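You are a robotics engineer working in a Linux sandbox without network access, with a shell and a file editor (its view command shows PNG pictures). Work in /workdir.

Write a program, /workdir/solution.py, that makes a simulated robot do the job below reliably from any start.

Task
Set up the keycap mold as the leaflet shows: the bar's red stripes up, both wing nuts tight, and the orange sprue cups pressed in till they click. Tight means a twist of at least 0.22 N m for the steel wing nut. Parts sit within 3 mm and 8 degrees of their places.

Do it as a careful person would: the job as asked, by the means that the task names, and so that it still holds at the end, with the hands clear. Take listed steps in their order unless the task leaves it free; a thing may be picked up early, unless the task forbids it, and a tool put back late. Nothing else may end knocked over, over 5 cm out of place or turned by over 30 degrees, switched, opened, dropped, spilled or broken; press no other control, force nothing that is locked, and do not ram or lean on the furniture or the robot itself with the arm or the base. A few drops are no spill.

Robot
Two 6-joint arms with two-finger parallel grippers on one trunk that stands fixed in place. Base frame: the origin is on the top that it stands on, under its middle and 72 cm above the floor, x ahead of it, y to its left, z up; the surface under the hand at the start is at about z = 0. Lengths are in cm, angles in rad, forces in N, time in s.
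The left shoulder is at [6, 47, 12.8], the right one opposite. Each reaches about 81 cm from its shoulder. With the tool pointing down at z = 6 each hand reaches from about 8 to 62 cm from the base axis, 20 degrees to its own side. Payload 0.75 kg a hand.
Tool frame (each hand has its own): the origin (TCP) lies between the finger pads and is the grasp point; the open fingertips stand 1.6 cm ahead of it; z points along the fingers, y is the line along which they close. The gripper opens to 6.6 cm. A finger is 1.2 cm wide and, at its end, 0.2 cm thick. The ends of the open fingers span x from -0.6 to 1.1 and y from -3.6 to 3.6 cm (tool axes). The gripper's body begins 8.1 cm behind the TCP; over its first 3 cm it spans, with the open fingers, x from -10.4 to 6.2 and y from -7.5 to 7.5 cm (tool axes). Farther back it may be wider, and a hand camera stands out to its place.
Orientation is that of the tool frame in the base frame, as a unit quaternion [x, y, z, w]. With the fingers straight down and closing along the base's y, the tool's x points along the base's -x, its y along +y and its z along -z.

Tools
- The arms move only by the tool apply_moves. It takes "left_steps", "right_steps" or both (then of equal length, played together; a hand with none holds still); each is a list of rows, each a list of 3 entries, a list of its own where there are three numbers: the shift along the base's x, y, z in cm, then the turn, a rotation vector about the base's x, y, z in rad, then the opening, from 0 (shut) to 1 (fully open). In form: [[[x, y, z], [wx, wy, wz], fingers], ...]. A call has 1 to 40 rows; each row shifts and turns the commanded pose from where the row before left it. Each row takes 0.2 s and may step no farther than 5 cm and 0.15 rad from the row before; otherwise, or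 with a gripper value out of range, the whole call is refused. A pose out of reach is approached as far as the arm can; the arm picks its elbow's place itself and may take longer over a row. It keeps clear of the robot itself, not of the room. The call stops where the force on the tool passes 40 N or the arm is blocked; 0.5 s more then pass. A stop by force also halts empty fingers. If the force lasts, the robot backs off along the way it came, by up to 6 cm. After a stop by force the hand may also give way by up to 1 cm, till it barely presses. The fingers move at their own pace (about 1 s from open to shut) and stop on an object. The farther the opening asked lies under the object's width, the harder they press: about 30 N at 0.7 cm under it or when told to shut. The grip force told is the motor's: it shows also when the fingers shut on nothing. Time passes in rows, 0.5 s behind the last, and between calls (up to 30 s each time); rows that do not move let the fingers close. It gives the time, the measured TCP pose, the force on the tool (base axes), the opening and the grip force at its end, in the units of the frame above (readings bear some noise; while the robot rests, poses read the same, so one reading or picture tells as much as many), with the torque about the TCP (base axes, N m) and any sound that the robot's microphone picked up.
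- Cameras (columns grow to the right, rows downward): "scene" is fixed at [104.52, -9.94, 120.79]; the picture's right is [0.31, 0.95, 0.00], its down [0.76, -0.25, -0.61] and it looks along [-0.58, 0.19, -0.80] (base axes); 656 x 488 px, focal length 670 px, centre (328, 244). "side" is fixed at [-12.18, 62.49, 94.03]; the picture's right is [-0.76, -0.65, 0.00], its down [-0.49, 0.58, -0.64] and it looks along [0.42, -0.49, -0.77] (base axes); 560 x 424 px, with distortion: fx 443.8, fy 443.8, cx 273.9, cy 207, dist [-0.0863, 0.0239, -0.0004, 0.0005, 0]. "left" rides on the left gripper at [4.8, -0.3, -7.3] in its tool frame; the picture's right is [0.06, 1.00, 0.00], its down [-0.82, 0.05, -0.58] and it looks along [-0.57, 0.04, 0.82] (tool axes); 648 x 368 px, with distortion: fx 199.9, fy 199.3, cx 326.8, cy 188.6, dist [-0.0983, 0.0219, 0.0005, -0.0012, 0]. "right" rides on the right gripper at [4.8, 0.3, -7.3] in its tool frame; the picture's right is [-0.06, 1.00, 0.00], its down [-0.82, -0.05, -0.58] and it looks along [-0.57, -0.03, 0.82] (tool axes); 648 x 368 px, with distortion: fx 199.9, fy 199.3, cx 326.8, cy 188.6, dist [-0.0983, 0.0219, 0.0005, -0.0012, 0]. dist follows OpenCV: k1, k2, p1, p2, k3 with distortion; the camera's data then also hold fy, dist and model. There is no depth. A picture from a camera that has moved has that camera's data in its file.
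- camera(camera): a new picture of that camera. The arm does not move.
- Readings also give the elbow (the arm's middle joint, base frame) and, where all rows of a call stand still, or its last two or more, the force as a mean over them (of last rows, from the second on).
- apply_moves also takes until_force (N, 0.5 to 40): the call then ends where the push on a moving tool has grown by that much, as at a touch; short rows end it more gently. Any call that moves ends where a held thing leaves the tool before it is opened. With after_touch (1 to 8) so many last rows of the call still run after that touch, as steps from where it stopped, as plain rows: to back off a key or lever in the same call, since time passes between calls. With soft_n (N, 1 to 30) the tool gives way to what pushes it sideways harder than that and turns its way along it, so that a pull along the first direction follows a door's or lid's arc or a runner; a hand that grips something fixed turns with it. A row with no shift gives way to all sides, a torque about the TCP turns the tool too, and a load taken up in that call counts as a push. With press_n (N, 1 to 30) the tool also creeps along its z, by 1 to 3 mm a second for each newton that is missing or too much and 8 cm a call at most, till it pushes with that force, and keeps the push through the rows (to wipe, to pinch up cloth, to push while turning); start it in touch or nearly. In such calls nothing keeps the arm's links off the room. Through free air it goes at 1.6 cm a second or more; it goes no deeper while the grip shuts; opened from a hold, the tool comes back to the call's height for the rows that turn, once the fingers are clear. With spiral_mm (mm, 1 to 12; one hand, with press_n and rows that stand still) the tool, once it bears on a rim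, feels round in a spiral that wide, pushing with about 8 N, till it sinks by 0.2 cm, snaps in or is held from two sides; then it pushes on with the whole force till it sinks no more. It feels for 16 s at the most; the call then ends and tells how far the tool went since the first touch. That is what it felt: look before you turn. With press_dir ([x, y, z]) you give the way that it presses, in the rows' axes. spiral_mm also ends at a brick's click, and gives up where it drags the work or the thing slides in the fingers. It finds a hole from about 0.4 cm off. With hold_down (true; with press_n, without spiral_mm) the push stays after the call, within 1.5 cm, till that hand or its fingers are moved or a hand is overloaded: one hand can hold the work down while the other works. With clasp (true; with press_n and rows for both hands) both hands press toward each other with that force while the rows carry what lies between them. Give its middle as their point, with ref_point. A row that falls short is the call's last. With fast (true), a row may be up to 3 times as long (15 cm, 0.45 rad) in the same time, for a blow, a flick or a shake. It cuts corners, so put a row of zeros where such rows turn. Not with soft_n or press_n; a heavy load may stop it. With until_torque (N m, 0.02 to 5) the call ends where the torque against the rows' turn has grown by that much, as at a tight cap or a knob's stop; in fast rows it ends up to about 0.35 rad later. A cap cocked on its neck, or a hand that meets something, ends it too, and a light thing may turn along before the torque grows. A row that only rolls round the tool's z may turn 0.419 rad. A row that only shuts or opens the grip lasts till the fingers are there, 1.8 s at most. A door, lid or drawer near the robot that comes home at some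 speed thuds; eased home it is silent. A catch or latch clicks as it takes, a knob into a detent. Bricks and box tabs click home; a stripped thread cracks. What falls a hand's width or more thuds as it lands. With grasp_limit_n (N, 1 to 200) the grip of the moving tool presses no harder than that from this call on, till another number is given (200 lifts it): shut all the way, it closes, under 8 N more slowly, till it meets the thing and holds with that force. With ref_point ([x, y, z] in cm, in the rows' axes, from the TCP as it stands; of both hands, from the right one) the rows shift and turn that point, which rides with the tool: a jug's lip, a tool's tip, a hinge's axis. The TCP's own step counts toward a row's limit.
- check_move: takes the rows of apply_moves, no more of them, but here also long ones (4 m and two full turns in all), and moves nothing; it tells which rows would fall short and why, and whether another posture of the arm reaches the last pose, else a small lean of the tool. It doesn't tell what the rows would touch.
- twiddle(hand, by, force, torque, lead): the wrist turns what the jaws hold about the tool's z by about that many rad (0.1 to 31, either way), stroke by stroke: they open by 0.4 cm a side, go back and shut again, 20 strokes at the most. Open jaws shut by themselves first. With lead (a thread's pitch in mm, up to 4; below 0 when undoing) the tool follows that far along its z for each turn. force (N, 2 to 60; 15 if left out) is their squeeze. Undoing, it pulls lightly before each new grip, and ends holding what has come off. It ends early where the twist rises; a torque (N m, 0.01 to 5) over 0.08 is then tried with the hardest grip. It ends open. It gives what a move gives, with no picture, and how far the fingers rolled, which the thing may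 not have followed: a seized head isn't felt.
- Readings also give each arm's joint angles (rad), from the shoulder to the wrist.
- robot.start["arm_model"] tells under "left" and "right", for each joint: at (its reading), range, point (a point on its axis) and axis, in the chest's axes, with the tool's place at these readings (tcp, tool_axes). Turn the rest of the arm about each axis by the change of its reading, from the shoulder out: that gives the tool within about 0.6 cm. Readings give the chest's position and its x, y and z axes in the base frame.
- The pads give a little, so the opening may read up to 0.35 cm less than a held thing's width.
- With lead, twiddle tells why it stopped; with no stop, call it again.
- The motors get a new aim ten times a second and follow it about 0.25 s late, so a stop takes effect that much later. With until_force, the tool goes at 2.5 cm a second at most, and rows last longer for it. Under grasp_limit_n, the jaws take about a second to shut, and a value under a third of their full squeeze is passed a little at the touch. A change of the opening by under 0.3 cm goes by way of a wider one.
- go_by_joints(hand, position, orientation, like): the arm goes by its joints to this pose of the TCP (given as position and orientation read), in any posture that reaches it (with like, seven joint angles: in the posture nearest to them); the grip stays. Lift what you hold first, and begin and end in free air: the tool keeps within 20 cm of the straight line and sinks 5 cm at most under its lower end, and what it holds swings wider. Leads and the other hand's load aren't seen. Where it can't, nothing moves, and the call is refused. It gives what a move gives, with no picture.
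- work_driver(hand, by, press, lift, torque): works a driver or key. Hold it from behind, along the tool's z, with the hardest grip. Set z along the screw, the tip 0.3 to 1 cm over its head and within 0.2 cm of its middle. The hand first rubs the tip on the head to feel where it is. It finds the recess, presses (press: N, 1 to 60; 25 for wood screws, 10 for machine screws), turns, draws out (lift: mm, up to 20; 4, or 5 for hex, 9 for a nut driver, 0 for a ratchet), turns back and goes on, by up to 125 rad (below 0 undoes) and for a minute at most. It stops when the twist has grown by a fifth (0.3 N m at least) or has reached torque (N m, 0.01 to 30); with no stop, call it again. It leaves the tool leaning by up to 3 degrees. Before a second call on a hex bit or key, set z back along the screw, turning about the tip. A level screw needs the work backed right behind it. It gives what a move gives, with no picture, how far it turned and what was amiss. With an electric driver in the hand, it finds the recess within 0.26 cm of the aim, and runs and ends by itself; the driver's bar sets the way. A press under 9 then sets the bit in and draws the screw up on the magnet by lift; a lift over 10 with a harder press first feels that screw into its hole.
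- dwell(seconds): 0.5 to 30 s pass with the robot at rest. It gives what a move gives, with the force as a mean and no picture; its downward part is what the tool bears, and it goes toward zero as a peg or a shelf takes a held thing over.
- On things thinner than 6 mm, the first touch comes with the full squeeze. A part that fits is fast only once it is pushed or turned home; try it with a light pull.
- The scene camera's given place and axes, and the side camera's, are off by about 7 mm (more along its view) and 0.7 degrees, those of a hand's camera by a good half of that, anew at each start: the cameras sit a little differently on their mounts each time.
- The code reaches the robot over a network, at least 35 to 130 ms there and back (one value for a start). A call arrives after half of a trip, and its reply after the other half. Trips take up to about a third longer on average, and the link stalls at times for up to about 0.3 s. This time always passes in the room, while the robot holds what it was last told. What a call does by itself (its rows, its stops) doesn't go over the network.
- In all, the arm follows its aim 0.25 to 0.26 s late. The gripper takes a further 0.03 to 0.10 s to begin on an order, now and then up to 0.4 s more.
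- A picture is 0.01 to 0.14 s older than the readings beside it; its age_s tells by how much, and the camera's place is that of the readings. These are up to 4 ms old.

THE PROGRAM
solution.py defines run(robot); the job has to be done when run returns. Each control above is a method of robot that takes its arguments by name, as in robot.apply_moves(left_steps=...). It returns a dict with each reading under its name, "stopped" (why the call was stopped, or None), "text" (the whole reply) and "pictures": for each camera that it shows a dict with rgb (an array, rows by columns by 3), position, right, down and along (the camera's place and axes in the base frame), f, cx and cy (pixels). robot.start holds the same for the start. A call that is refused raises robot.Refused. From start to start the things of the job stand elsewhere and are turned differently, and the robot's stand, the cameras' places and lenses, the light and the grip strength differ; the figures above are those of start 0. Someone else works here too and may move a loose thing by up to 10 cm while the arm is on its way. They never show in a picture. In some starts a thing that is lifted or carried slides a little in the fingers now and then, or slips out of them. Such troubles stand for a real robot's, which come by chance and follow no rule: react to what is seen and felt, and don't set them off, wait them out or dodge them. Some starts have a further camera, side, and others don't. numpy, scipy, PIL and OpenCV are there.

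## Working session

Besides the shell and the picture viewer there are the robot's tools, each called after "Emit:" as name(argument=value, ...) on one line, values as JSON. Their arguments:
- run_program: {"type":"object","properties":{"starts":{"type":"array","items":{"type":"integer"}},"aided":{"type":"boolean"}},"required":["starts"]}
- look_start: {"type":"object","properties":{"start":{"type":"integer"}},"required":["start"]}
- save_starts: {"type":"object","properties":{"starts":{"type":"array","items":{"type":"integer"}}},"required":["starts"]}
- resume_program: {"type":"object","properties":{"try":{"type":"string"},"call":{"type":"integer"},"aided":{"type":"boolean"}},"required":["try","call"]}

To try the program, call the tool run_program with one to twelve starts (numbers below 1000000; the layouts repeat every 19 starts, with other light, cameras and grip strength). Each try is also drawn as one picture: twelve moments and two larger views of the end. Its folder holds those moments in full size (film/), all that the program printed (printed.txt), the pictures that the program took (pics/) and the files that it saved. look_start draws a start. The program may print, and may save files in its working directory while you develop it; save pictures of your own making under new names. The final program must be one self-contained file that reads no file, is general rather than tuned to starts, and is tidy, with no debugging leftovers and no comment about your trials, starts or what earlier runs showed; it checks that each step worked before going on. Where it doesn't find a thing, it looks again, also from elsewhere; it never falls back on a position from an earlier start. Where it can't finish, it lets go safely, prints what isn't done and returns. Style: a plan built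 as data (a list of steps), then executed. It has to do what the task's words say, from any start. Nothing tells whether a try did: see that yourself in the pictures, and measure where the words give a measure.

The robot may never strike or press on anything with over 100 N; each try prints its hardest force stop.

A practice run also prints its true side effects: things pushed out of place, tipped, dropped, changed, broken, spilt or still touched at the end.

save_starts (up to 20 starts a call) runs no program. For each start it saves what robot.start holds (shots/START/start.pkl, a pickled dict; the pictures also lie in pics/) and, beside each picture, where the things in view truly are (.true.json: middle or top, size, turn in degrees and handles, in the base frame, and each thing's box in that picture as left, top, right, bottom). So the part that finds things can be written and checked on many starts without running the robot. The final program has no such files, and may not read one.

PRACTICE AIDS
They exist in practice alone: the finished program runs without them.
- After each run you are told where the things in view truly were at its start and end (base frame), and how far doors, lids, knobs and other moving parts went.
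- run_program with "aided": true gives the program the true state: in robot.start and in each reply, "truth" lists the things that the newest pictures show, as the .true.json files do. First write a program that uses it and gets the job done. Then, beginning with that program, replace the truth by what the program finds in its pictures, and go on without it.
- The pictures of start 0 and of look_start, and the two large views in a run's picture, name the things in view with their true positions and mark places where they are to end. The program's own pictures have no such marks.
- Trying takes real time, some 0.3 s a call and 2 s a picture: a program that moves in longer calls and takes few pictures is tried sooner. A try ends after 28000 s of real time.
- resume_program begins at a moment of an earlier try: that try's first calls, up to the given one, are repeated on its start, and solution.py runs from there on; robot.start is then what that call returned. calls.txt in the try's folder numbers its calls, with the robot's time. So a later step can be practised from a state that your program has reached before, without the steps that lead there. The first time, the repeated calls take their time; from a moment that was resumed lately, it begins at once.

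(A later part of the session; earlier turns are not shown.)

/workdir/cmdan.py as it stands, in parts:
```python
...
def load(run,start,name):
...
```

```bash
cd /workdir; awk '/STEP seat the clamp bar/{p=1} p' runs/008_start0/printed.txt | grep -v '^ *\[.*look' | cut -c1-230 | head -330
```

```text
== STEP seat the clamp bar call 128
clamp bar left 0.0
   miss [-0.07 -0.01 -0.11] [ 0.2  0.  -0. ]
   held [ 0.02  0.    0.1   0.    0.   -0.  ]
   miss [0.04 0.15 0.03] [0.1 0.1 0.2]
   miss [-0.03  0.05  0.05] [-0.2  0.3  0.1]
   down [0.035 0.042 1.87  0.002 0.014 0.   ] [-0.3, -0.1, -1.6]
   down [ 0.057 -0.045  0.053 -0.001 -0.013 -0.001] [-0.4, 0.8, 2.3]
   down [ 0.083 -0.024 -0.039 -0.002  0.    -0.001] [-1.4, 0.7, 7.7]
   left [ 0.078 -0.015 -0.036 -0.001 -0.001 -0.001]
== STEP seat the wing nut 1 call 149
   spot [18.737  1.515] True
   spot [35.735  1.767] False
   spot [18.796 -2.484] True
   spot [35.794 -2.232] False
   spot [18.677  5.515] True
   spot [35.675  5.767] True
wing nut 1 left 0.0
   miss [ 0.03  0.02 -0.09] [ 0.2  0.1 -0.1]
wing nut 1 right 0.0
   miss [ 0.03 -0.11 -0.08] [-0.3  0.  -0. ]
   held [ 0.04 -0.03  0.08 -0.01  0.    0.01]
   miss [-0.14 -0.04 -0.09] [-0.6  0.4  0.1]
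   miss [ 0.09  0.12 -0.02] [-0.3  0.1  0. ]
   miss [ 0.   -0.03 -0.  ] [-0.8  0.3  0.1]
   down [ 0.089 -0.003  0.3    0.001 -0.004 -0.005] [0.2, -0.7, 0.2]
   left [ 0.029 -0.055 -0.139 -0.011 -0.003  0.008]
== STEP seat the wing nut 2 call 182
wing nut 2 left 0.0
   miss [-0.06  0.07 -0.07] [ 0.2 -0.2 -0.1]
   held [-0.06  0.01  0.11  0.    0.02 -0.  ]
   miss [-0.1   0.07  0.28] [-0.1 -0.  -0.3]
   miss [-0.04  0.07  0.08] [ 0.1 -0.  -0.2]
   miss [-0.    0.06  0.09] [ 0.1 -0.2 -0. ]
   down [ 0.079  0.032  0.418  0.004  0.019 -0.   ] [0.7, 0.3, 0.1]
   left [ 0.075  0.064 -0.134  0.015  0.035 -0.013]
== STEP run down call 202
   miss [-0.08 -0.01 -0.02] [ 0.1  0.2 -0.2]
   >> 209 apply_moves {'stopped': 'stopped in row 3 (right hand): the torque grew by the amount asked; the commanded pose is now the measured one', 'stopped in row 3 (right hand)': 'the torque grew by the amount asked; the command
   stroke -0.16 0.08 5.77 [([27.2, 12.7, 7.6], -135.0, 0), ([27.2, -9.7, 7.6], 167.0, 0)]
== STEP run down call 211
   miss [-0.11  0.25 -0.03] [ 0.3  0.2 -0.4]
   miss [ 0.02  0.   -0.  ] [-0.4  0.   0.1]
   stroke -3.12 0.08 5.79 [([27.2, 12.7, 7.6], 46.0, 0), ([27.2, -9.7, 7.6], 167.0, 0)]
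   miss [ 0.09 -0.13 -0.1 ] [-0.8 -0.2  0.9]
   miss [-0.04  0.13 -0.1 ] [-0.1  0.3 -0.2]
   stroke -3.12 0.06 5.73 [([27.2, 12.7, 7.5], -133.0, 0), ([27.2, -9.7, 7.6], 167.0, 0)]
   miss [ 0.25 -0.3  -0.15] [-1.3 -0.2 -0.1]
   miss [ 0.19  0.03 -0.14] [-0.2 -0.2  0.4]
   miss [-0.03 -0.08  0.14] [-0.7  0.1  0.1]
   stroke -3.13 0.08 5.66 [([27.2, 12.7, 7.5], 47.0, 0), ([27.2, -9.7, 7.6], 167.0, 0)]
   miss [ 0.15 -0.13  0.06] [-1.  -0.3  1.5]
   miss [ 0.06 -0.13  0.05] [-1.  -0.  -0.1]
   stroke -3.12 0.04 5.6 [([27.2, 12.7, 7.5], -131.0, 0), ([27.2, -9.7, 7.6], 167.0, 0)]
   miss [ 0.01  0.04 -0.06] [-0.7  0.1 -0.2]
   stroke -3.13 0.08 5.55 [([27.2, 12.7, 7.4], 49.0, 0), ([27.2, -9.7, 7.6], 167.0, 0)]
   miss [ 0.09 -0.13 -0.2 ] [-1.3 -0.2  0.4]
   miss [-0.02  0.08  0.08] [-1.1 -0.   0.1]
   stroke -3.12 0.07 5.49 [([27.2, 12.7, 7.4], -130.0, 0), ([27.2, -9.7, 7.6], 167.0, 0)]
   miss [ 0.12 -0.16 -0.  ] [-1.8 -0.3  1. ]
   miss [ 0.02  0.17 -0.11] [ 0.   0.  -0.1]
   miss [ 0.02  0.05 -0.13] [-0.2  0.1 -0.1]
   stroke -3.13 0.04 5.42 [([27.2, 12.7, 7.3], 51.0, 0), ([27.2, -9.7, 7.6], 167.0, 0)]
   miss [ 0.15 -0.21 -0.15] [-1.  -0.2  0.5]
   miss [ 0.03  0.01 -0.05] [-0.5  0.2  0.2]
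   stroke -3.13 0.11 5.36 [([27.2, 12.7, 7.3], -128.0, 0), ([27.2, -9.7, 7.6], 167.0, 0)]
   miss [ 0.17 -0.12  0.03] [-1.  -0.2  0.8]
   miss [ 0.08 -0.04  0.02] [-0.9 -0.   0.3]
   stroke -3.14 0.07 5.3 [([27.2, 12.7, 7.2], 52.0, 0), ([27.2, -9.7, 7.6], 167.0, 0)]
   miss [ 0.01 -0.09 -0.03] [-1.1  0.2  1.3]
   miss [ 0.04 -0.14 -0.03] [-1.1  0.1 -0. ]
   stroke -3.14 0.05 5.25 [([27.2, 12.7, 7.2], -127.0, 0), ([27.2, -9.7, 7.6], 167.0, 0)]
   miss [-0.01  0.03 -0.14] [-0.7  0.3  1. ]
   miss [0.01 0.03 0.11] [-1.  -0.  -0.3]
   stroke -0.12 0.05 5.19 [([27.2, 12.7, 7.1], -135.0, 0), ([27.2, -9.7, 7.6], 167.0, 0)]
== STEP tighten call 294
   miss [-0.07  0.08 -0.08] [0.1 0.3 0.2]
   turn -0.18 0.05 3.48 -0.016 [([27.2, 12.7, 7.1], -145.0, 0), ([27.2, -9.7, 7.6], 167.0, 0)] [([27.2, 1.4, 5.7], -90.0, 0)]
   turn -0.39 0.07 3.48 -0.006 [([27.2, 12.7, 7.1], -157.0, 0), ([27.2, -9.7, 7.6], 167.0, 0)] [([27.2, 1.4, 5.7], -90.0, 0)]
   turn -0.59 0.07 3.48 -0.011 [([27.2, 12.7, 7.1], -168.0, 0), ([27.2, -9.7, 7.6], 167.0, 0)] [([27.2, 1.4, 5.7], -90.0, 0)]
   turn -0.79 0.04 3.48 -0.009 [([27.2, 12.7, 7.1], -180.0, 0), ([27.2, -9.7, 7.6], 167.0, 0)] [([27.2, 1.4, 5.7], -90.0, 0)]
   turn -0.99 0.1 3.48 -0.006 [([27.2, 12.7, 7.1], 168.0, 0), ([27.2, -9.7, 7.6], 167.0, 0)] [([27.2, 1.4, 5.7], -90.0, 0)]
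   turn -1.19 0.05 3.48 -0.008 [([27.2, 12.7, 7.1], 157.0, 0), ([27.2, -9.7, 7.6], 167.0, 0)] [([27.2, 1.4, 5.7], -90.0, 0)]
   turn -1.39 0.09 3.48 -0.004 [([27.2, 12.7, 7.1], 145.0, 0), ([27.2, -9.7, 7.6], 167.0, 0)] [([27.2, 1.4, 5.7], -90.0, 0)]
   turn -1.60 0.06 3.48 0.001 [([27.2, 12.7, 7.1], 134.0, 0), ([27.2, -9.7, 7.6], 167.0, 0)] [([27.2, 1.4, 5.7], -90.0, 0)]
   turn -1.80 0.07 3.48 0.000 [([27.2, 12.7, 7.1], 122.0, 0), ([27.2, -9.7, 7.6], 167.0, 0)] [([27.2, 1.4, 5.7], -90.0, 0)]
   turn -1.99 0.04 3.48 -0.008 [([27.2, 12.7, 7.1], 111.0, 0), ([27.2, -9.7, 7.6], 167.0, 0)] [([27.2, 1.4, 5.7], -90.0, 0)]
   turn -2.19 0.1 3.48 -0.005 [([27.2, 12.7, 7.1], 100.0, 0), ([27.2, -9.7, 7.6], 167.0, 0)] [([27.2, 1.4, 5.7], -90.0, 0)]
   turn -2.39 0.11 3.48 -0.009 [([27.2, 12.7, 7.1], 89.0, 0), ([27.2, -9.7, 7.6], 167.0, 0)] [([27.2, 1.4, 5.7], -90.0, 0)]
   turn -2.59 0.05 3.48 -0.013 [([27.2, 12.7, 7.1], 77.0, 0), ([27.2, -9.7, 7.6], 167.0, 0)] [([27.2, 1.4, 5.7], -90.0, 0)]
   miss [ 0.24 -0.05 -0.05] [-0.4 -0.2 -1.6]
   miss [-0.11 -0.01 -0.06] [-0.3  0.8 -0. ]
   turn -2.77 0.03 3.48 -0.018 [([27.2, 12.7, 7.1], 66.0, 0), ([27.2, -9.7, 7.6], 167.0, 0)] [([27.2, 1.4, 5.7], -90.0, 0)]
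   turn -2.98 0.09 3.48 -0.006 [([27.2, 12.7, 7.1], 54.0, 0), ([27.2, -9.7, 7.6], 167.0, 0)] [([27.2, 1.4, 5.7], -90.0, 0)]
   turn -3.18 0.06 3.48 -0.010 [([27.2, 12.7, 7.1], 43.0, 0), ([27.2, -9.7, 7.6], 167.0, 0)] [([27.2, 1.4, 5.7], -90.0, 0)]
   turn -3.38 0.08 3.48 -0.010 [([27.2, 12.7, 7.1], 32.0, 0), ([27.2, -9.7, 7.6], 167.0, 0)] [([27.2, 1.4, 5.7], -90.0, 0)]
   turn -3.57 0.08 3.48 -0.016 [([27.2, 12.7, 7.1], 20.0, 0), ([27.2, -9.7, 7.6], 167.0, 0)] [([27.2, 1.4, 5.7], -90.0, 0)]
   turn -3.77 0.11 3.48 -0.013 [([27.2, 12.7, 7.1], 9.0, 0), ([27.2, -9.7, 7.6], 167.0, 0)] [([27.2, 1.4, 5.7], -90.0, 0)]
   turn -3.97 0.06 3.48 -0.012 [([27.2, 12.7, 7.1], -3.0, 0), ([27.2, -9.7, 7.6], 167.0, 0)] [([27.2, 1.4, 5.7], -90.0, 0)]
   turn -4.17 0.08 3.48 -0.014 [([27.2, 12.7, 7.1], -14.0, 0), ([27.2, -9.7, 7.6], 167.0, 0)] [([27.2, 1.4, 5.7], -90.0, 0)]
   turn -4.37 0.07 3.48 -0.011 [([27.2, 12.7, 7.1], -26.0, 0), ([27.2, -9.7, 7.6], 167.0, 0)] [([27.2, 1.4, 5.7], -90.0, 0)]
   turn -4.58 0.05 3.48 -0.007 [([27.2, 12.7, 7.1], -37.0, 0), ([27.2, -9.7, 7.6], 167.0, 0)] [([27.2, 1.4, 5.7], -90.0, 0)]
   turn -4.77 0.08 3.48 -0.013 [([27.2, 12.7, 7.1], -49.0, 0), ([27.2, -9.7, 7.6], 167.0, 0)] [([27.2, 1.4, 5.7], -90.0, 0)]
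   turn -4.97 0.11 3.48 -0.012 [([27.2, 12.7, 7.1], -60.0, 0), ([27.2, -9.7, 7.6], 167.0, 0)] [([27.2, 1.4, 5.7], -90.0, 0)]
   turn -5.18 0.1 3.48 -0.004 [([27.2, 12.7, 7.1], -72.0, 0), ([27.2, -9.7, 7.6], 167.0, 0)] [([27.2, 1.4, 5.7], -90.0, 0)]
   turn -5.37 0.08 3.48 -0.014 [([27.2, 12.7, 7.1], -83.0, 0), ([27.2, -9.7, 7.6], 167.0, 0)] [([27.2, 1.4, 5.7], -90.0, 0)]
   turn -5.57 0.06 3.48 -0.012 [([27.2, 12.7, 7.1], -94.0, 0), ([27.2, -9.7, 7.6], 167.0, 0)] [([27.2, 1.4, 5.7], -90.0, 0)]
   turn -5.78 0.08 3.48 -0.009 [([27.2, 12.7, 7.1], -106.0, 0), ([27.2, -9.7, 7.6], 167.0, 0)] [([27.2, 1.4, 5.7], -90.0, 0)]
   miss [ 0.34 -0.09 -0.14] [-0.7  0.3  0. ]
   miss [-0.01  0.11 -0.1 ] [-0.1  1.1  0. ]
   turn -5.96 0.04 3.48 -0.013 [([27.2, 12.7, 7.1], -117.0, 0), ([27.2, -9.7, 7.6], 167.0, 0)] [([27.2, 1.4, 5.7], -90.0, 0)]
   turn -6.16 0.07 3.48 -0.017 [([27.2, 12.7, 7.1], -128.0, 0), ([27.2, -9.7, 7.6], 167.0, 0)] [([27.2, 1.4, 5.7], -90.0, 0)]
   turn -6.36 0.05 3.48 -0.015 [([27.2, 12.7, 7.0], -140.0, 0), ([27.2, -9.7, 7.6], 167.0, 0)] [([27.2, 1.4, 5.7], -90.0, 0)]
   turn -6.56 0.08 3.48 -0.015 [([27.2, 12.7, 7.0], -151.0, 0), ([27.2, -9.7, 7.6], 167.0, 0)] [([27.2, 1.4, 5.7], -90.0, 0)]
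   turn -6.76 0.06 3.48 -0.014 [([27.2, 12.7, 7.0], -163.0, 0), ([27.2, -9.7, 7.6], 167.0, 0)] [([27.2, 1.4, 5.7], -90.0, 0)]
   turn -6.97 0.03 3.48 -0.007 [([27.2, 12.7, 7.0], -174.0, 0), ([27.2, -9.7, 7.6], 167.0, 0)] [([27.2, 1.4, 5.7], -90.0, 0)]
   turn -7.17 0.09 3.48 -0.010 [([27.2, 12.7, 7.0], 174.0, 0), ([27.2, -9.7, 7.6], 167.0, 0)] [([27.2, 1.4, 5.7], -90.0, 0)]
   turn -7.37 0.07 3.48 -0.008 [([27.2, 12.7, 7.0], 163.0, 0), ([27.2, -9.7, 7.6], 167.0, 0)] [([27.2, 1.4, 5.7], -90.0, 0)]
   turn -7.57 0.05 3.48 -0.012 [([27.2, 12.7, 7.0], 151.0, 0), ([27.2, -9.7, 7.6], 167.0, 0)] [([27.2, 1.4, 5.7], -90.0, 0)]
   turn -7.76 0.09 3.48 -0.016 [([27.2, 12.7, 7.0], 140.0, 0), ([27.2, -9.7, 7.6], 167.0, 0)] [([27.2, 1.4, 5.7], -90.0, 0)]
   turn -7.96 0.05 3.48 -0.013 [([27.2, 12.7, 7.0], 129.0, 0), ([27.2, -9.7, 7.6], 167.0, 0)] [([27.2, 1.4, 5.7], -90.0, 0)]
   turn -8.17 0.1 3.48 -0.012 [([27.2, 12.7, 7.0], 117.0, 0), ([27.2, -9.7, 7.6], 166.0, 0)] [([27.2, 1.4, 5.7], -90.0, 0)]
   turn -8.37 0.05 3.48 -0.008 [([27.2, 12.7, 7.0], 105.0, 0), ([27.2, -9.7, 7.6], 166.0, 0)] [([27.2, 1.4, 5.7], -90.0, 0)]
   turn -8.57 0.08 3.48 -0.008 [([27.2, 12.7, 7.0], 94.0, 0), ([27.2, -9.7, 7.6], 166.0, 0)] [([27.2, 1.4, 5.8], -90.0, 1)]
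   turn -8.77 0.07 3.48 -0.011 [([27.3, 12.7, 7.0], 83.0, 0), ([27.2, -9.7, 7.6], 166.0, 0)] [([27.2, 1.4, 5.8], -90.0, 1)]
   miss [ 0.32 -0.14 -0.09] [-0.8  0.6  0.4]
   miss [ 0.13 -0.03  0.04] [-0.2  0.   0.2]
   turn -8.95 0.06 3.48 -0.014 [([27.3, 12.7, 7.0], 72.0, 0), ([27.2, -9.7, 7.6], 166.0, 0)] [([27.2, 1.4, 5.8], -90.0, 1)]
   turn -9.16 0.04 3.48 -0.008 [([27.3, 12.7, 7.0], 60.0, 0), ([27.2, -9.7, 7.6], 166.0, 0)] [([27.2, 1.4, 5.8], -90.0, 1)]
   turn -9.35 0.05 3.48 -0.012 [([27.3, 12.7, 7.0], 49.0, 0), ([27.2, -9.7, 7.6], 166.0, 0)] [([27.2, 1.4, 5.8], -90.0, 1)]
   turn -9.55 0.07 3.48 -0.019 [([27.3, 12.7, 7.0], 38.0, 0), ([27.2, -9.7, 7.6], 166.0, 0)] [([27.2, 1.4, 5.8], -90.0, 1)]
   turn -9.76 0.05 3.48 -0.004 [([27.3, 12.7, 7.0], 26.0, 0), ([27.2, -9.7, 7.6], 166.0, 0)] [([27.2, 1.4, 5.8], -90.0, 1)]
   turn -9.96 0.08 3.48 -0.008 [([27.3, 12.7, 7.0], 14.0, 0), ([27.2, -9.7, 7.6], 166.0, 0)] [([27.2, 1.4, 5.8], -90.0, 1)]
   turn -10.15 0.07 3.48 -0.016 [([27.3, 12.7, 7.0], 3.0, 0), ([27.2, -9.7, 7.6], 166.0, 0)] [([27.2, 1.4, 5.8], -90.0, 1)]
   turn -10.36 0.07 3.48 -0.006 [([27.3, 12.7, 7.0], -9.0, 0), ([27.2, -9.7, 7.6], 166.0, 0)] [([27.2, 1.4, 5.8], -90.0, 1)]
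   turn -10.56 0.06 3.48 -0.008 [([27.3, 12.7, 7.0], -20.0, 0), ([27.2, -9.7, 7.6], 166.0, 0)] [([27.2, 1.4, 5.8], -90.0, 1)]
   turn -10.75 0.07 3.48 -0.014 [([27.3, 12.7, 7.0], -31.0, 0), ([27.2, -9.7, 7.6], 166.0, 0)] [([27.2, 1.4, 5.8], -90.0, 1)]
   turn -10.95 0.11 3.48 -0.014 [([27.3, 12.7, 7.0], -43.0, 0), ([27.2, -9.7, 7.6], 166.0, 0)] [([27.1, 1.4, 5.9], -90.0, 1)]
   turn -11.16 0.08 3.48 -0.010 [([27.3, 12.7, 7.0], -54.0, 0), ([27.2, -9.7, 7.6], 166.0, 0)] [([27.1, 1.4, 5.9], -90.0, 1)]
   turn -11.35 0.1 3.48 -0.012 [([27.3, 12.7, 7.0], -66.0, 0), ([27.2, -9.7, 7.6], 166.0, 0)] [([27.1, 1.4, 5.9], -90.0, 1)]
   turn -11.55 0.08 3.48 -0.016 [([27.3, 12.7, 7.0], -77.0, 0), ([27.2, -9.7, 7.6], 166.0, 0)] [([27.1, 1.4, 5.9], -90.0, 1)]
   turn -11.76 0.1 3.48 -0.011 [([27.3, 12.7, 7.0], -89.0, 0), ([27.2, -9.7, 7.6], 166.0, 0)] [([27.1, 1.4, 5.9], -90.0, 1)]
   turn -11.95 0.06 3.48 -0.015 [([27.3, 12.7, 7.0], -100.0, 0), ([27.2, -9.7, 7.6], 166.0, 0)] [([27.1, 1.4, 5.9], -90.0, 2)]
   miss [ 0.22 -0.05  0.03] [-0.2 -0.2  1.2]
   miss [-0.04 -0.06 -0.01] [-0.3  0.4  0.1]
== STEP tighten call 385
TROUBLE the wing nut 1 is not where it was
   miss [-0.03 -0.13 -0.03] [-0.3  0.3 -0.1]
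TROUBLE the wing nut 1 is not where it was
   miss [ 0.   -0.05  0.01] [-0.1  0.2 -0.1]
   turn -0.19 -0.07 3.48 -0.008 [([27.3, 12.7, 7.0], -100.0, 0), ([27.2, -9.7, 7.6], 177.0, 0)] [([27.1, 1.4, 5.9], -90.0, 2)]
   turn -0.39 -0.02 3.48 -0.010 [([27.3, 12.7, 7.0], -100.0, 0), ([27.2, -9.7, 7.6], -171.0, 0)] [([27.1, 1.4, 5.9], -90.0, 2)]
   turn -0.59 0.0 3.48 -0.007 [([27.3, 12.7, 7.0], -100.0, 0), ([27.2, -9.8, 7.6], -160.0, 0)] [([27.1, 1.4, 5.9], -90.0, 2)]
   turn -0.79 -0.03 3.48 -0.008 [([27.3, 12.7, 7.0], -100.0, 0), ([27.2, -9.8, 7.6], -148.0, 0)] [([27.1, 1.4, 5.9], -90.0, 2)]
   turn -0.99 0.02 3.48 -0.004 [([27.3, 12.7, 7.0], -100.0, 0), ([27.2, -9.8, 7.6], -137.0, 0)] [([27.1, 1.4, 5.9], -90.0, 2)]
   turn -1.19 -0.09 3.48 -0.014 [([27.3, 12.7, 7.0], -100.0, 0), ([27.2, -9.8, 7.6], -126.0, 1)] [([27.1, 1.4, 5.9], -90.0, 2)]
   turn -1.39 -0.01 3.48 -0.005 [([27.3, 12.7, 7.0], -100.0, 0), ([27.2, -9.7, 7.7], -114.0, 1)] [([27.1, 1.4, 5.9], -90.0, 2)]
   turn -1.59 -0.05 3.48 -0.010 [([27.3, 12.7, 7.0], -100.0, 0), ([27.2, -9.7, 7.7], -103.0, 1)] [([27.1, 1.4, 5.9], -90.0, 2)]
   turn -1.79 -0.01 3.48 -0.010 [([27.3, 12.7, 7.0], -100.0, 0), ([27.2, -9.7, 7.7], -91.0, 1)] [([27.1, 1.4, 5.9], -90.0, 2)]
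   turn -1.99 -0.04 3.48 -0.007 [([27.3, 12.7, 7.0], -100.0, 0), ([27.2, -9.7, 7.7], -79.0, 1)] [([27.1, 1.4, 5.9], -90.0, 2)]
   miss [ 0.1  -0.15 -0.03] [ -0.1  -0.3 131.4]
   miss [-0.15  0.14 -0.  ] [ 1.   0.4 -0.2]
   miss [-0.03 -0.12 -0.08] [ 0.3  0.2 -0.1]
TROUBLE the wing nut 1 is not in the fingers
== STEP tighten call 419
   miss [-0.01  0.04 -0.08] [0.  0.  0.6]
   turn -0.19 0.09 3.48 -0.004 [([27.3, 12.7, 7.0], -111.0, 0), ([27.2, -9.7, 7.6], -79.0, 0)] [([27.1, 1.4, 5.9], -90.0, 2)]
   turn -0.38 0.08 3.48 -0.011 [([27.3, 12.7, 7.0], -122.0, 0), ([27.2, -9.7, 7.6], -79.0, 0)] [([27.1, 1.4, 5.9], -90.0, 2)]
   turn -0.59 0.07 3.48 -0.008 [([27.3, 12.7, 7.0], -134.0, 0), ([27.2, -9.7, 7.6], -79.0, 0)] [([27.1, 1.4, 5.9], -90.0, 2)]
   turn -0.78 0.11 3.48 -0.012 [([27.3, 12.7, 6.9], -145.0, 0), ([27.2, -9.7, 7.6], -79.0, 1)] [([27.1, 1.4, 5.9], -90.0, 2)]
   turn -0.99 0.09 3.48 -0.009 [([27.3, 12.7, 6.9], -157.0, 0), ([27.2, -9.7, 7.6], -79.0, 1)] [([27.1, 1.4, 5.9], -90.0, 2)]
   turn -1.19 0.06 3.48 -0.007 [([27.3, 12.7, 6.9], -168.0, 0), ([27.2, -9.7, 7.7], -79.0, 2)] [([27.1, 1.4, 5.9], -90.0, 2)]
   turn -1.39 0.09 3.48 -0.006 [([27.3, 12.7, 6.9], -180.0, 0), ([27.2, -9.7, 7.7], -79.0, 2)] [([27.1, 1.4, 5.9], -90.0, 2)]
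   turn -1.59 0.05 3.48 -0.006 [([27.3, 12.7, 6.9], 169.0, 0), ([27.2, -9.7, 7.7], -79.0, 2)] [([27.1, 1.4, 6.0], -90.0, 2)]
   turn -1.79 0.07 3.48 -0.004 [([27.3, 12.7, 6.9], 157.0, 0), ([27.2, -9.7, 7.7], -79.0, 2)] [([27.1, 1.4, 6.0], -90.0, 2)]
   turn -1.99 0.05 3.48 -0.009 [([27.3, 12.7, 6.9], 146.0, 0), ([27.2, -9.7, 7.7], -79.0, 2)] [([27.1, 1.4, 6.0], -90.0, 2)]
   turn -2.19 0.12 3.48 -0.007 [([27.3, 12.7, 6.9], 135.0, 0), ([27.2, -9.7, 7.8], -79.0, 2)] [([27.1, 1.4, 6.0], -90.0, 2)]
   turn -2.28 0.09 3.48 0.004 [([27.3, 12.7, 6.9], 129.0, 0), ([27.2, -9.7, 7.8], -79.0, 2)] [([27.1, 1.4, 6.0], -90.0, 2)]
   turn -2.47 0.06 3.48 -0.001 [([27.3, 12.7, 6.9], 118.0, 0), ([27.2, -9.7, 7.8], -79.0, 2)] [([27.1, 1.4, 6.0], -90.0, 2)]
   turn -2.67 0.06 3.48 -0.003 [([27.3, 12.7, 6.9], 107.0, 0), ([27.2, -9.7, 7.8], -79.0, 2)] [([27.1, 1.4, 6.0], -90.0, 2)]
   turn -2.88 0.11 3.48 0.001 [([27.3, 12.7, 6.9], 95.0, 0), ([27.2, -9.7, 7.8], -79.0, 2)] [([27.1, 1.4, 6.0], -90.0, 2)]
   turn -3.07 0.08 3.48 -0.001 [([27.3, 12.7, 6.9], 84.0, 0), ([27.2, -9.7, 7.9], -79.0, 2)] [([27.1, 1.4, 6.0], -90.0, 2)]
   miss [ 0.2   0.01 -0.06] [-0.2 -0.1  0.9]
   miss [ 0.01 -0.05 -0.08] [-0.4  0.5  0.8]
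   turn -3.26 0.07 3.48 -0.010 [([27.3, 12.7, 6.9], 73.0, 0), ([27.2, -9.7, 7.9], -79.0, 3)] [([27.1, 1.4, 6.0], -90.0, 3)]
   turn -3.46 0.06 3.48 -0.015 [([27.3, 12.7, 6.9], 61.0, 0), ([27.2, -9.7, 7.9], -79.0, 3)] [([27.1, 1.4, 6.0], -90.0, 3)]
   turn -3.66 0.05 3.48 -0.015 [([27.3, 12.7, 6.9], 50.0, 0), ([27.2, -9.7, 7.9], -79.0, 3)] [([27.1, 1.4, 6.0], -90.0, 3)]
   turn -3.86 0.04 3.48 -0.012 [([27.3, 12.7, 6.9], 38.0, 0), ([27.2, -9.7, 7.9], -79.0, 3)] [([27.1, 1.4, 6.1], -90.0, 3)]
   turn -4.07 0.1 3.48 -0.006 [([27.3, 12.7, 6.9], 26.0, 0), ([27.2, -9.7, 7.9], -79.0, 3)] [([27.1, 1.5, 6.1], -90.0, 3)]
   turn -4.27 0.08 3.48 -0.007 [([27.3, 12.7, 6.9], 15.0, 0), ([27.2, -9.6, 8.0], -79.0, 3)] [([27.1, 1.5, 6.1], -90.0, 3)]
   turn -4.46 0.09 3.48 -0.009 [([27.3, 12.7, 6.9], 4.0, 0), ([27.2, -9.6, 8.0], -79.0, 3)] [([27.1, 1.5, 6.1], -90.0, 3)]
   turn -4.66 0.09 3.48 -0.010 [([27.3, 12.7, 6.9], -8.0, 0), ([27.2, -9.6, 8.0], -79.0, 3)] [([27.1, 1.5, 6.1], -90.0, 3)]
   turn -4.86 0.07 3.48 -0.010 [([27.3, 12.7, 6.9], -19.0, 0), ([27.2, -9.6, 8.0], -79.0, 3)] [([27.1, 1.5, 6.1], -90.0, 3)]
   turn -5.06 0.07 3.48 -0.011 [([27.3, 12.7, 6.9], -31.0, 0), ([27.2, -9.6, 8.1], -79.0, 3)] [([27.1, 1.5, 6.1], -90.0, 3)]
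   turn -5.26 0.13 3.48 -0.013 [([27.3, 12.7, 6.9], -42.0, 0), ([27.2, -9.6, 8.1], -79.0, 3)] [([27.1, 1.5, 6.1], -90.0, 3)]
   turn -5.34 0.07 3.48 -0.010 [([27.3, 12.7, 6.9], -47.0, 0), ([27.2, -9.6, 8.1], -79.0, 3)] [([27.1, 1.5, 6.1], -90.0, 3)]
   turn -5.54 0.08 3.48 -0.009 [([27.3, 12.7, 6.9], -58.0, 0), ([27.2, -9.6, 8.1], -79.0, 3)] [([27.1, 1.5, 6.1], -90.0, 3)]
   turn -5.74 0.09 3.48 -0.009 [([27.3, 12.7, 6.9], -70.0, 0), ([27.2, -9.6, 8.1], -79.0, 3)] [([27.1, 1.5, 6.1], -90.0, 3)]
   turn -5.94 0.06 3.48 -0.011 [([27.3, 12.7, 6.9], -81.0, 0), ([27.2, -9.6, 8.1], -79.0, 3)] [([27.1, 1.5, 6.1], -90.0, 3)]
   turn -6.15 0.12 3.48 -0.005 [([27.3, 12.7, 6.9], -93.0, 0), ([27.2, -9.6, 8.2], -79.0, 3)] [([27.2, 1.5, 6.1], -90.0, 3)]
   turn -6.23 0.11 3.48 -0.006 [([27.3, 12.7, 6.9], -97.0, 0), ([27.2, -9.6, 8.2], -79.0, 3)] [([27.2, 1.5, 6.1], -90.0, 3)]
   miss [ 0.3   0.01 -0.1 ] [-0.4 -0.1  1.3]
   miss [-0.1   0.01 -0.13] [-0.4  1.   0. ]
   turn -6.42 0.06 3.48 -0.009 [([27.3, 12.7, 6.9], -108.0, 0), ([27.2, -9.6, 8.2], -79.0, 4)] [([27.2, 1.5, 6.2], -90.0, 4)]
   turn -6.62 0.06 3.48 -0.011 [([27.3, 12.7, 6.9], -120.0, 0), ([27.2, -9.6, 8.2], -79.0, 4)] [([27.2, 1.5, 6.2], -90.0, 4)]
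   turn -6.82 0.11 3.48 -0.005 [([27.3, 12.7, 6.9], -131.0, 0), ([27.2, -9.6, 8.2], -79.0, 4)] [([27.2, 1.5, 6.2], -90.0, 4)]
   turn -7.02 0.07 3.48 -0.005 [([27.3, 12.7, 6.8], -143.0, 0), ([27.2, -9.6, 8.3], -79.0, 4)] [([27.2, 1.5, 6.2], -90.0, 4)]
   turn -7.22 0.07 3.48 -0.011 [([27.3, 12.7, 6.8], -154.0, 0), ([27.2, -9.6, 8.3], -79.0, 4)] [([27.2, 1.5, 6.2], -90.0, 4)]
   turn -7.42 0.09 3.48 -0.006 [([27.3, 12.7, 6.8], -166.0, 0), ([27.2, -9.6, 8.3], -79.0, 4)] [([27.2, 1.5, 6.2], -90.0, 4)]
   turn -7.62 0.06 3.48 -0.009 [([27.3, 12.7, 6.8], -177.0, 0), ([27.2, -9.6, 8.3], -79.0, 4)] [([27.2, 1.5, 6.2], -90.0, 4)]
   turn -7.82 0.09 3.48 -0.011 [([27.3, 12.7, 6.8], 171.0, 0), ([27.2, -9.6, 8.3], -79.0, 4)] [([27.2, 1.5, 6.2], -90.0, 4)]
   turn -8.02 0.07 3.48 -0.003 [([27.3, 12.7, 6.8], 160.0, 0), ([27.2, -9.6, 8.3], -79.0, 4)] [([27.2, 1.5, 6.2], -90.0, 4)]
   turn -8.22 0.06 3.48 -0.008 [([27.3, 12.7, 6.8], 148.0, 0), ([27.2, -9.6, 8.4], -79.0, 4)] [([27.2, 1.5, 6.2], -90.0, 4)]
   turn -8.41 0.12 3.48 -0.012 [([27.3, 12.7, 6.8], 137.0, 0), ([27.2, -9.6, 8.4], -79.0, 4)] [([27.2, 1.5, 6.2], -90.0, 4)]
   turn -8.50 0.08 3.48 -0.011 [([27.3, 12.7, 6.8], 133.0, 0), ([27.2, -9.6, 8.4], -79.0, 4)] [([27.2, 1.5, 6.2], -90.0, 4)]
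   turn -8.70 0.05 3.48 -0.008 [([27.3, 12.7, 6.8], 121.0, 0), ([27.2, -9.6, 8.4], -79.0, 4)] [([27.2, 1.5, 6.2], -90.0, 4)]
   turn -8.89 0.13 3.48 -0.015 [([27.3, 12.7, 6.8], 110.0, 0), ([27.2, -9.6, 8.4], -79.0, 4)] [([27.2, 1.5, 6.3], -90.0, 4)]
   turn -8.98 0.07 3.48 -0.007 [([27.3, 12.7, 6.8], 105.0, 0), ([27.2, -9.6, 8.5], -79.0, 4)] [([27.2, 1.5, 6.3], -90.0, 4)]
   turn -9.18 0.1 3.48 -0.010 [([27.3, 12.7, 6.8], 94.0, 0), ([27.2, -9.6, 8.5], -79.0, 4)] [([27.2, 1.5, 6.3], -90.0, 4)]
   turn -9.38 0.09 3.48 -0.007 [([27.3, 12.7, 6.8], 82.0, 0), ([27.2, -9.6, 8.5], -79.0, 4)] [([27.2, 1.5, 6.3], -90.0, 4)]
   miss [ 0.37  0.04 -0.18] [-0.7  0.2  2. ]
   miss [ 0.12  0.13 -0.02] [0.3 0.  0.3]
   miss [ 0.14 -0.07 -0.02] [-0.1  0.   0.2]
   turn -9.57 0.04 3.48 -0.006 [([27.3, 12.7, 6.8], 71.0, 0), ([27.2, -9.6, 8.5], -79.0, 4)] [([27.2, 1.5, 6.3], -90.0, 4)]
   turn -9.77 0.06 3.48 -0.010 [([27.3, 12.7, 6.8], 59.0, 0), ([27.2, -9.6, 8.5], -79.0, 5)] [([27.2, 1.5, 6.3], -90.0, 5)]
   turn -9.97 0.07 3.48 -0.009 [([27.3, 12.7, 6.8], 48.0, 0), ([27.2, -9.6, 8.6], -79.0, 5)] [([27.2, 1.5, 6.3], -90.0, 5)]
   turn -10.17 0.06 3.48 -0.007 [([27.3, 12.7, 6.8], 36.0, 0), ([27.2, -9.6, 8.6], -79.0, 5)] [([27.2, 1.5, 6.3], -90.0, 5)]
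   turn -10.38 0.04 3.48 -0.005 [([27.3, 12.7, 6.8], 25.0, 0), ([27.2, -9.6, 8.6], -79.0, 5)] [([27.2, 1.5, 6.3], -90.0, 5)]
   turn -10.57 0.08 3.48 -0.007 [([27.3, 12.7, 6.8], 14.0, 0), ([27.2, -9.6, 8.6], -79.0, 5)] [([27.2, 1.5, 6.3], -90.0, 5)]
   turn -10.77 0.08 3.48 -0.005 [([27.3, 12.7, 6.8], 2.0, 0), ([27.2, -9.6, 8.6], -79.0, 5)] [([27.2, 1.5, 6.3], -90.0, 5)]
   turn -10.97 0.06 3.48 -0.005 [([27.3, 12.7, 6.8], -9.0, 0), ([27.2, -9.6, 8.7], -79.0, 5)] [([27.2, 1.5, 6.3], -90.0, 5)]
   turn -11.17 0.09 3.48 -0.007 [([27.3, 12.7, 6.8], -21.0, 0), ([27.2, -9.6, 8.7], -79.0, 5)] [([27.2, 1.5, 6.3], -90.0, 5)]
   turn -11.37 0.09 3.48 -0.011 [([27.3, 12.7, 6.8], -32.0, 0), ([27.2, -9.6, 8.7], -79.0, 5)] [([27.2, 1.5, 6.4], -90.0, 5)]
== STEP seat the sprue cup 3 call 507
sprue cup 3 right 16.0
   miss [-0.08 -0.03 -0.01] [-0.2  0.   1.6]
   miss [ 0.07 -0.05  0.07] [ 0.2 -0.3  1.7]
   miss [0.06 0.02 0.05] [ 0.9 -0.3 -0.1]
   held [-0.06 -0.02 -0.02 -0.01 -0.01  0.01]
   miss [ 0.02  0.   -0.11] [-0.4  0.2 -0.2]
   down [0.004 0.037 0.116 0.    0.005 0.001] [-1.1, -1.1, 1.7]
   >> 524 apply_moves {'heard': 'snap'}
   press 0.1 [-2.2, -1.5, 2.1] [ 0.046  0.021  0.009 -0.001  0.008  0.005] [([38.2, -22.5, 2.0], -90.0, 0), ([38.2, -27.8, 2.0], -90.0, 0), ([27.2, 7.5, 6.6], -9.0, 2)]
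   press 0.4 [-0.6, -3.1, 3.8] [ 0.079  0.018  0.001 -0.001  0.01   0.004] [([38.2, -22.5, 2.0], -90.0, 0), ([38.2, -27.8, 2.0], -90.0, 0), ([27.2, 7.5, 6.6], -9.0, 3)]
   press 0.7 [-2.9, -3.9, 6.3] [ 0.139  0.026 -0.016 -0.001  0.011  0.002] [([38.2, -22.5, 2.0], -90.0, 0), ([38.2, -27.8, 2.0], -90.0, 0), ([27.2, 7.5, 6.6], -9.0, 4)]
   press 1.0 [-2.8, -6.4, 8.6] [ 0.152  0.013 -0.014 -0.001  0.013  0.003] [([38.2, -22.5, 2.0], -90.0, 0), ([38.2, -27.8, 2.0], -90.0, 0), ([27.2, 7.6, 6.6], -10.0, 5)]
   press 1.3 [-3.0, -8.2, 12.2] [ 0.16   0.004 -0.013  0.     0.018  0.001] [([38.2, -22.5, 2.0], -90.0, 0), ([38.2, -27.8, 2.0], -90.0, 0), ([27.2, 7.6, 6.6], -10.0, 5)]
   press 1.6 [-3.8, -6.9, 13.0] [ 0.164 -0.009 -0.011 -0.001  0.02   0.003] [([38.2, -22.5, 2.0], -90.0, 0), ([38.2, -27.8, 2.0], -90.0, 0), ([27.2, 7.6, 6.6], -10.0, 5)]
   press 1.9 [-3.6, -11.1, 15.9] [ 0.132 -0.009  0.02   0.004  0.025 -0.001] [([38.2, -22.5, 2.0], -90.0, 0), ([38.2, -27.8, 2.0], -90.0, 0), ([27.2, 7.6, 6.6], -10.0, 5)]
   press 2.2 [-5.0, -14.1, 17.7] [ 0.152 -0.028  0.012  0.005  0.029 -0.   ] [([38.2, -22.5, 2.0], -90.0, 0), ([38.2, -27.8, 2.0], -90.0, 0), ([27.2, 7.6, 6.6], -11.0, 5)]
   left [ 0.087 -0.007 -0.102  0.01   0.069  0.001]
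== STEP seat the sprue cup 2 call 534
sprue cup 2 right 0.0
   miss [-0.03 -0.13 -0.1 ] [-0.2  0.   1.8]
   miss [ 0.01  0.11 -0.08] [0.4 0.1 1. ]
   miss [-0.12 -0.04 -0.07] [0.1 0.4 0.5]
   held [-0.02 -0.01 -0.   -0.01  0.   -0.01]
   miss [ 0.01 -0.07 -0.26] [-0.2  0.4 -0. ]
   miss [ 0.06  0.07 -0.26] [ 0.1  0.4 -0. ]
   miss [-0.08 -0.06 -0.26] [-0.2  0.9 -0.1]
   miss [ 0.13  0.04 -0.1 ] [ 0.2  0.3 -0. ]
   miss [ 0.06  0.03 -0.14] [ 0.2  0.4 -0. ]
   miss [ 0.02 -0.02 -0.29] [ 0.2  0.6 -0.1]
   >> 558 apply_moves {'heard': 'snap'}
   down [ 0.07  -0.027  0.544 -0.008  0.032  0.003] [-2.7, -3.4, 5.5]
   down [ 0.046 -0.038  0.54  -0.005  0.065 -0.005] [-0.9, -1.4, 10.9]
   down [ 0.024 -0.033  0.551 -0.     0.079  0.007] [-1.5, -3.1, 5.1]
   miss [-0.01 -0.12  0.5 ] [ 0.1 -0.  -0.3]
   miss [ 0.   -0.12  0.44] [ 0.2 -0.  -0.2]
   miss [ 0.   -0.12  0.42] [ 0.3 -0.  -0.2]
   miss [-0.01 -0.11  0.39] [ 0.3 -0.1  0.3]
   miss [-0.   -0.1   0.35] [0.3 0.1 0.3]
   miss [ 0.   -0.11  0.3 ] [ 0.3  0.1 -0. ]
   down [ 0.069 -0.005  0.747  0.001  0.022  0.004] [-0.1, 3.2, -0.4]
   down [-0.032 -0.006  0.623  0.006  0.071  0.005] [1.4, 4.7, 2.5]
   down [-0.053  0.01   0.644  0.007  0.078 -0.007] [1.4, 2.8, -0.1]
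   miss [ 0.01 -0.12  0.35] [ 5. -0.  0.]
   miss [ 0.32 -0.1   0.18] [ 0.9 -0.2 -0.4]
   miss [ 0.37 -0.05  0.13] [ 7.2 -0.1 -0. ]
   miss [ 0.49 -0.1   0.16] [ 6.7 -0.1 -0.5]
   miss [ 0.48 -0.13  0.16] [ 7.7 -0.1 -0.4]
   miss [ 0.52 -0.15  0.07] [ 7.9 -0.  -0.3]
   down [-0.246  0.076  0.933 -0.02   0.137 -0.001] [-0.4, 2.9, -1.8]
   >> 596 apply_moves {'heard': 'pop'}
   down [-0.331  0.006  1.147 -0.022  0.126 -0.002] [-1.2, 1.5, -1.0]
   down [-0.54  -0.757  1.855 -0.032  0.117 -0.012] [0.3, 2.2, -0.8]
TROUBLE the sprue cup 2 does not go in
Traceback (most recent call last):
  File "solution.py", line 1322, in run
    try: _run(_Robot(robot))
         ~~~~^^^^^^^^^^^^^^^
  File "solution.py", line 1253, in run
    job.execute(step)
    ~~~~~~~~~~~^^^^^^
  File "solution.py", line 1315, in _execute2
    r = _execute(s, step)
  File "solution.py", line 1242, in execute
    return action(*arguments)
  File "solution.py", line 1145, in mount
    self.insert(arm, part, seat)
    ~~~~~~~~~~~^^^^^^^^^^^^^^^^^
  File "solution.py", line 1102, in insert
    raise Trouble(f"the {part.name} does not go in")
<run_path>.Trouble: the sprue cup 2 does not go in

                                                                                                                                                                                                                                      
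```

```bash
cd /workdir && for s in 1 3 5 6; do echo "#### $s"; grep -v 'File\|\^\^\|~~~\|^ *$' runs/008_start$s/printed.txt | cut -c1-170 | tail -n 24 | head -n 18; done
```

```text
#### 1
TROUBLE no arm can bring the wing nut 1 to its place
== STEP seat the wing nut 2 call 145
wing nut 2 left 0.0
   [147 t180] look l winu1:79 winu2:81
   [149 t182] look l winu1:77 winu2:72
   miss [-0.14 -0.03 -0.01] [-0.1  0.   0.5]
   [151 t183] look l winu1:82 winu2:75
   miss [-0.04 -0.07 -0.01] [-0.2 -0.3 -0. ]
   [154 t188] look l clba:100 clba:100 winu1:92 winu2:61
   held [-0.11 -0.01  0.12 -0.01  0.    0.01]
   [156 t189] look l clba:100 clba:100 winu1:83 winu2:68
   miss [ 0.02  0.19 -0.28] [0.4 0.2 0.2]
   [158 t190] look l clba:100 clba:100 winu1:86 winu2:57!
TROUBLE the wing nut 2 is not where it was
Traceback (most recent call last):
#### 3
== STEP seat the clamp bar call 112
clamp bar left 0.0
   [115 t155] look l clba:98 clba:100 copibl:100
   [117 t157] look l clba:97 clba:100 copibl:100
   miss [-0.13  0.09 -0.14] [ 0.1  0.  -0. ]
   [119 t158] look l clba:95 clba:100 copibl:100
   miss [-0.06 -0.05  0.03] [-0.3 -0.3 -0.1]
   >> 121 apply_moves {'stopped': 'stopped in row 8 (left hand): the held thing left the tool; the commanded pose is now the measured one', 'stopped in row 8 (left hand)'
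TROUBLE the left arm was stopped: stopped in row 8 (left hand): the held thing left the tool; the commanded pose is now the measured one
Traceback (most recent call last):
#### 5
   down [ 0.123 -0.082  0.476  0.002 -0.01   0.006] [0.5, 0.1, 0.7]
   [197 t249] look r clba:100 clba:97 winu1:74
   left [ 0.039 -0.011 -0.164  0.007  0.004 -0.001]
== STEP seat the wing nut 2 call 197
wing nut 2 left 0.0
   [200 t256] look l winu2:82
   [202 t258] look l winu2:80
   miss [-0.1  -0.02 -0.04] [0.1 0.2 0.4]
   [205 t262] look l clba:100 clba:100 winu2:43!
   held [ 0.11 -0.01  0.03 -0.    0.01 -0.  ]
   [207 t263] look l clba:100 clba:100 winu2:61
   miss [-0.08  0.09 -0.17] [1.2 0.8 0.2]
   [209 t265] look l clba:100 clba:100 winu2:55!
TROUBLE the wing nut 2 is not where it was
Traceback (most recent call last):
#### 6
   down [0.063 0.104 0.604 0.01  0.007 0.003] [-1.3, 1.7, 4.3]
   [211 t266] look l clba:100 clba:100 winu2:24!
   left [ 0.065  0.095  0.606  0.009  0.009 -0.001]
== STEP run down call 211
   [214 t273] look r clba:100 clba:94 winu1:66
   [216 t274] look r clba:100 clba:100 winu1:74
   miss [-0.06 -0.16 -0.05] [0.1 0.2 0.6]
   [218 t276] look r clba:100 clba:95 winu1:72
   miss [ 0.01 -0.06 -0.05] [ 0.4 -0.1 -0.1]
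   >> 220 apply_moves {'stopped': 'stopped in row 2 (right hand): the torque grew by the amount asked; the commanded pose is now the measured one', 'stopped in row 2 (rig
   stroke -0.16 0.08 5.77 [([25.7, 20.0, 1.6], -164.0, 124), ([27.2, -9.7, 7.6], 149.0, 0)]
== STEP run down call 222
   [225 t287] look l clba:100 clba:98 winu2:12!
TROUBLE the wing nut 2 is not where it was
Traceback (most recent call last):
```

```bash
cd /workdir && python3 - <<'E'
import pickle,numpy as np
L,F=pickle.load(open('runs/008_start0/dev.pkl','rb'))
for i in (207,208,209):
    n,k,r=L[i]; print(i+1,n,{a:(b if 'steps' not in a else (len(b),np.round(b[0][1],2))) for a,b in k.items()}); print({a:b for a,b in r.items() if a.startswith('right') or a in('t',)})
s=pickle.load(open('shots/0/start.pkl','rb'))
for h in('left','right'): print(h,np.round(s['arm_model'][h]['axis'],2).tolist(), s['arm_model'][h]['range'])
E
grep -n 'stroke\|STEP run\|STEP tight\|TROUBLE\|>>' runs/008_start4/printed.txt | cut -c1-150 | head -40
```

```text
208 apply_moves {'right_steps': (2, array([ 0.01, -0.01, -0.01]))}
{'t': 266.5, 'right_position': [27.56, -10.28, 8.85], 'right_orientation': [0.653, 0.757, -0.011, 0.016], 'right_contact_force': [-0.2, 0.0, -0.1], 'right_moment': [-0.02, 0.02, 0.03], 'right_grip_width': 3.48, 'right_grip_force': 29.8, 'right_joint angles': [1.052, 0.318, 0.0, 1.614, -0.028, 1.236, 2.485], 'right_elbow': [13.5, -33.9, 39.41], "right joints allow a turn about the tool's z of": [0.524, -5.411]}
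209 apply_moves {'right_steps': (8, array([-0.01,  0.  ,  0.39])), 'until_torque': 0.2}
{'t': 267.5, 'right_position': [27.59, -10.46, 8.83], 'right_orientation': [0.59, 0.807, -0.014, 0.015], 'right_contact_force': [-1.5, -4.0, 4.4], 'right_moment': [0.02, -0.03, 0.08], 'right_grip_width': 3.24, 'right_grip_force': 26.4, 'right_joint angles': [1.049, 0.318, 0.0, 1.614, -0.028, 1.241, 2.321], 'right_elbow': [13.51, -34.01, 39.38], "right joints allow a turn about the tool's z of": [0.698, -5.236]}
210 apply_moves {'right_steps': (2, array([-0.,  0.,  0.]))}
{'t': 268.6, 'right_position': [27.65, -10.31, 8.85], 'right_orientation': [0.591, 0.806, -0.011, 0.014], 'right_contact_force': [0.5, 0.7, -0.6], 'right_mean force': [-0.39, -1.01, 1.59], 'right_moment': [-0.01, -0.01, 0.01], 'right_grip_width': 4.94, 'right_grip_force': 0.0, 'right_joint angles': [1.049, 0.318, 0.0, 1.614, -0.026, 1.234, 2.325], 'right_elbow': [13.51, -34.01, 39.38], "right joints allow a turn about the tool's z of": [0.698, -5.236]}
left [[0.0, 0.0, -1.0], [0.88, 0.48, 0.0], [0.0, 0.0, 0.0], [0.88, 0.48, 0.0], [-0.45, 0.82, -0.34], [0.88, 0.48, -0.0], [0.01, -0.02, 1.0]] [[-3.05433, 3.05433], [-1.81514, 1.22173], [0.0, 0.0], [0.03491, 3.10669], [-3.05433, 3.05433], [-1.8326, 2.19911], [-3.05433, 3.05433]]
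right [[0.0, 0.0, 1.0], [-0.66, 0.75, 0.0], [0.0, 0.0, 0.0], [-0.66, 0.75, 0.0], [0.75, 0.66, 0.02], [-0.66, 0.75, 0.0], [-0.02, -0.01, -1.0]] [[-3.05433, 3.05433], [-1.81514, 1.22173], [0.0, 0.0], [0.03491, 3.10669], [-3.05433, 3.05433], [-1.8326, 2.19911], [-3.05433, 3.05433]]
172:== STEP run down call 194
178:   >> 203 apply_moves {'stopped': 'stopped in row 2 (right hand): the torque grew by the amount asked; the commanded pose is now the measured one'
179:   stroke -0.17 0.07 5.75 [([27.2, -9.7, 7.6], 152.0, 0), ([27.2, 12.7, 7.6], -136.0, 0)]
180:== STEP run down call 205
186:   stroke -3.13 0.08 5.79 [([27.2, -9.7, 7.6], 149.0, 0), ([27.2, 12.7, 7.6], 44.0, 0)]
191:   stroke -3.13 0.06 5.73 [([27.2, -9.7, 7.6], 149.0, 0), ([27.3, 12.7, 7.5], -135.0, 0)]
196:   stroke -3.13 0.06 5.68 [([27.2, -9.7, 7.6], 149.0, 0), ([27.3, 12.7, 7.5], 46.0, 0)]
199:   stroke -3.13 0.05 5.63 [([27.2, -9.7, 7.6], 149.0, 0), ([27.3, 12.7, 7.5], -134.0, 0)]
202:   stroke -3.13 0.06 5.57 [([27.2, -9.7, 7.6], 149.0, 0), ([27.3, 12.7, 7.4], 46.0, 0)]
207:   stroke -3.13 0.07 5.51 [([27.2, -9.7, 7.6], 149.0, 0), ([27.3, 12.7, 7.4], -133.0, 0)]
212:   stroke -3.13 0.06 5.45 [([27.2, -9.7, 7.6], 149.0, 0), ([27.3, 12.7, 7.3], 47.0, 0)]
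217:   stroke -3.12 0.06 5.4 [([27.2, -9.7, 7.6], 149.0, 0), ([27.3, 12.7, 7.3], -132.0, 0)]
220:   stroke -3.13 0.06 5.34 [([27.2, -9.7, 7.6], 149.0, 0), ([27.3, 12.7, 7.2], 49.0, 0)]
223:   stroke -3.13 0.06 5.28 [([27.2, -9.7, 7.6], 149.0, 0), ([27.3, 12.7, 7.2], -131.0, 0)]
228:   stroke -3.13 0.02 5.21 [([27.2, -9.7, 7.6], 149.0, 0), ([27.3, 12.7, 7.1], 50.0, 0)]
231:   stroke -3.14 0.02 5.15 [([27.2, -9.7, 7.6], 149.0, 0), ([27.3, 12.7, 7.1], -130.0, 0)]
234:   stroke -0.12 0.05 5.1 [([27.2, -9.7, 7.6], 149.0, 0), ([27.3, 12.7, 7.0], -137.0, 0)]
235:== STEP tighten call 288
288:== STEP tighten call 348
290:TROUBLE the wing nut 1 is not where it was
```

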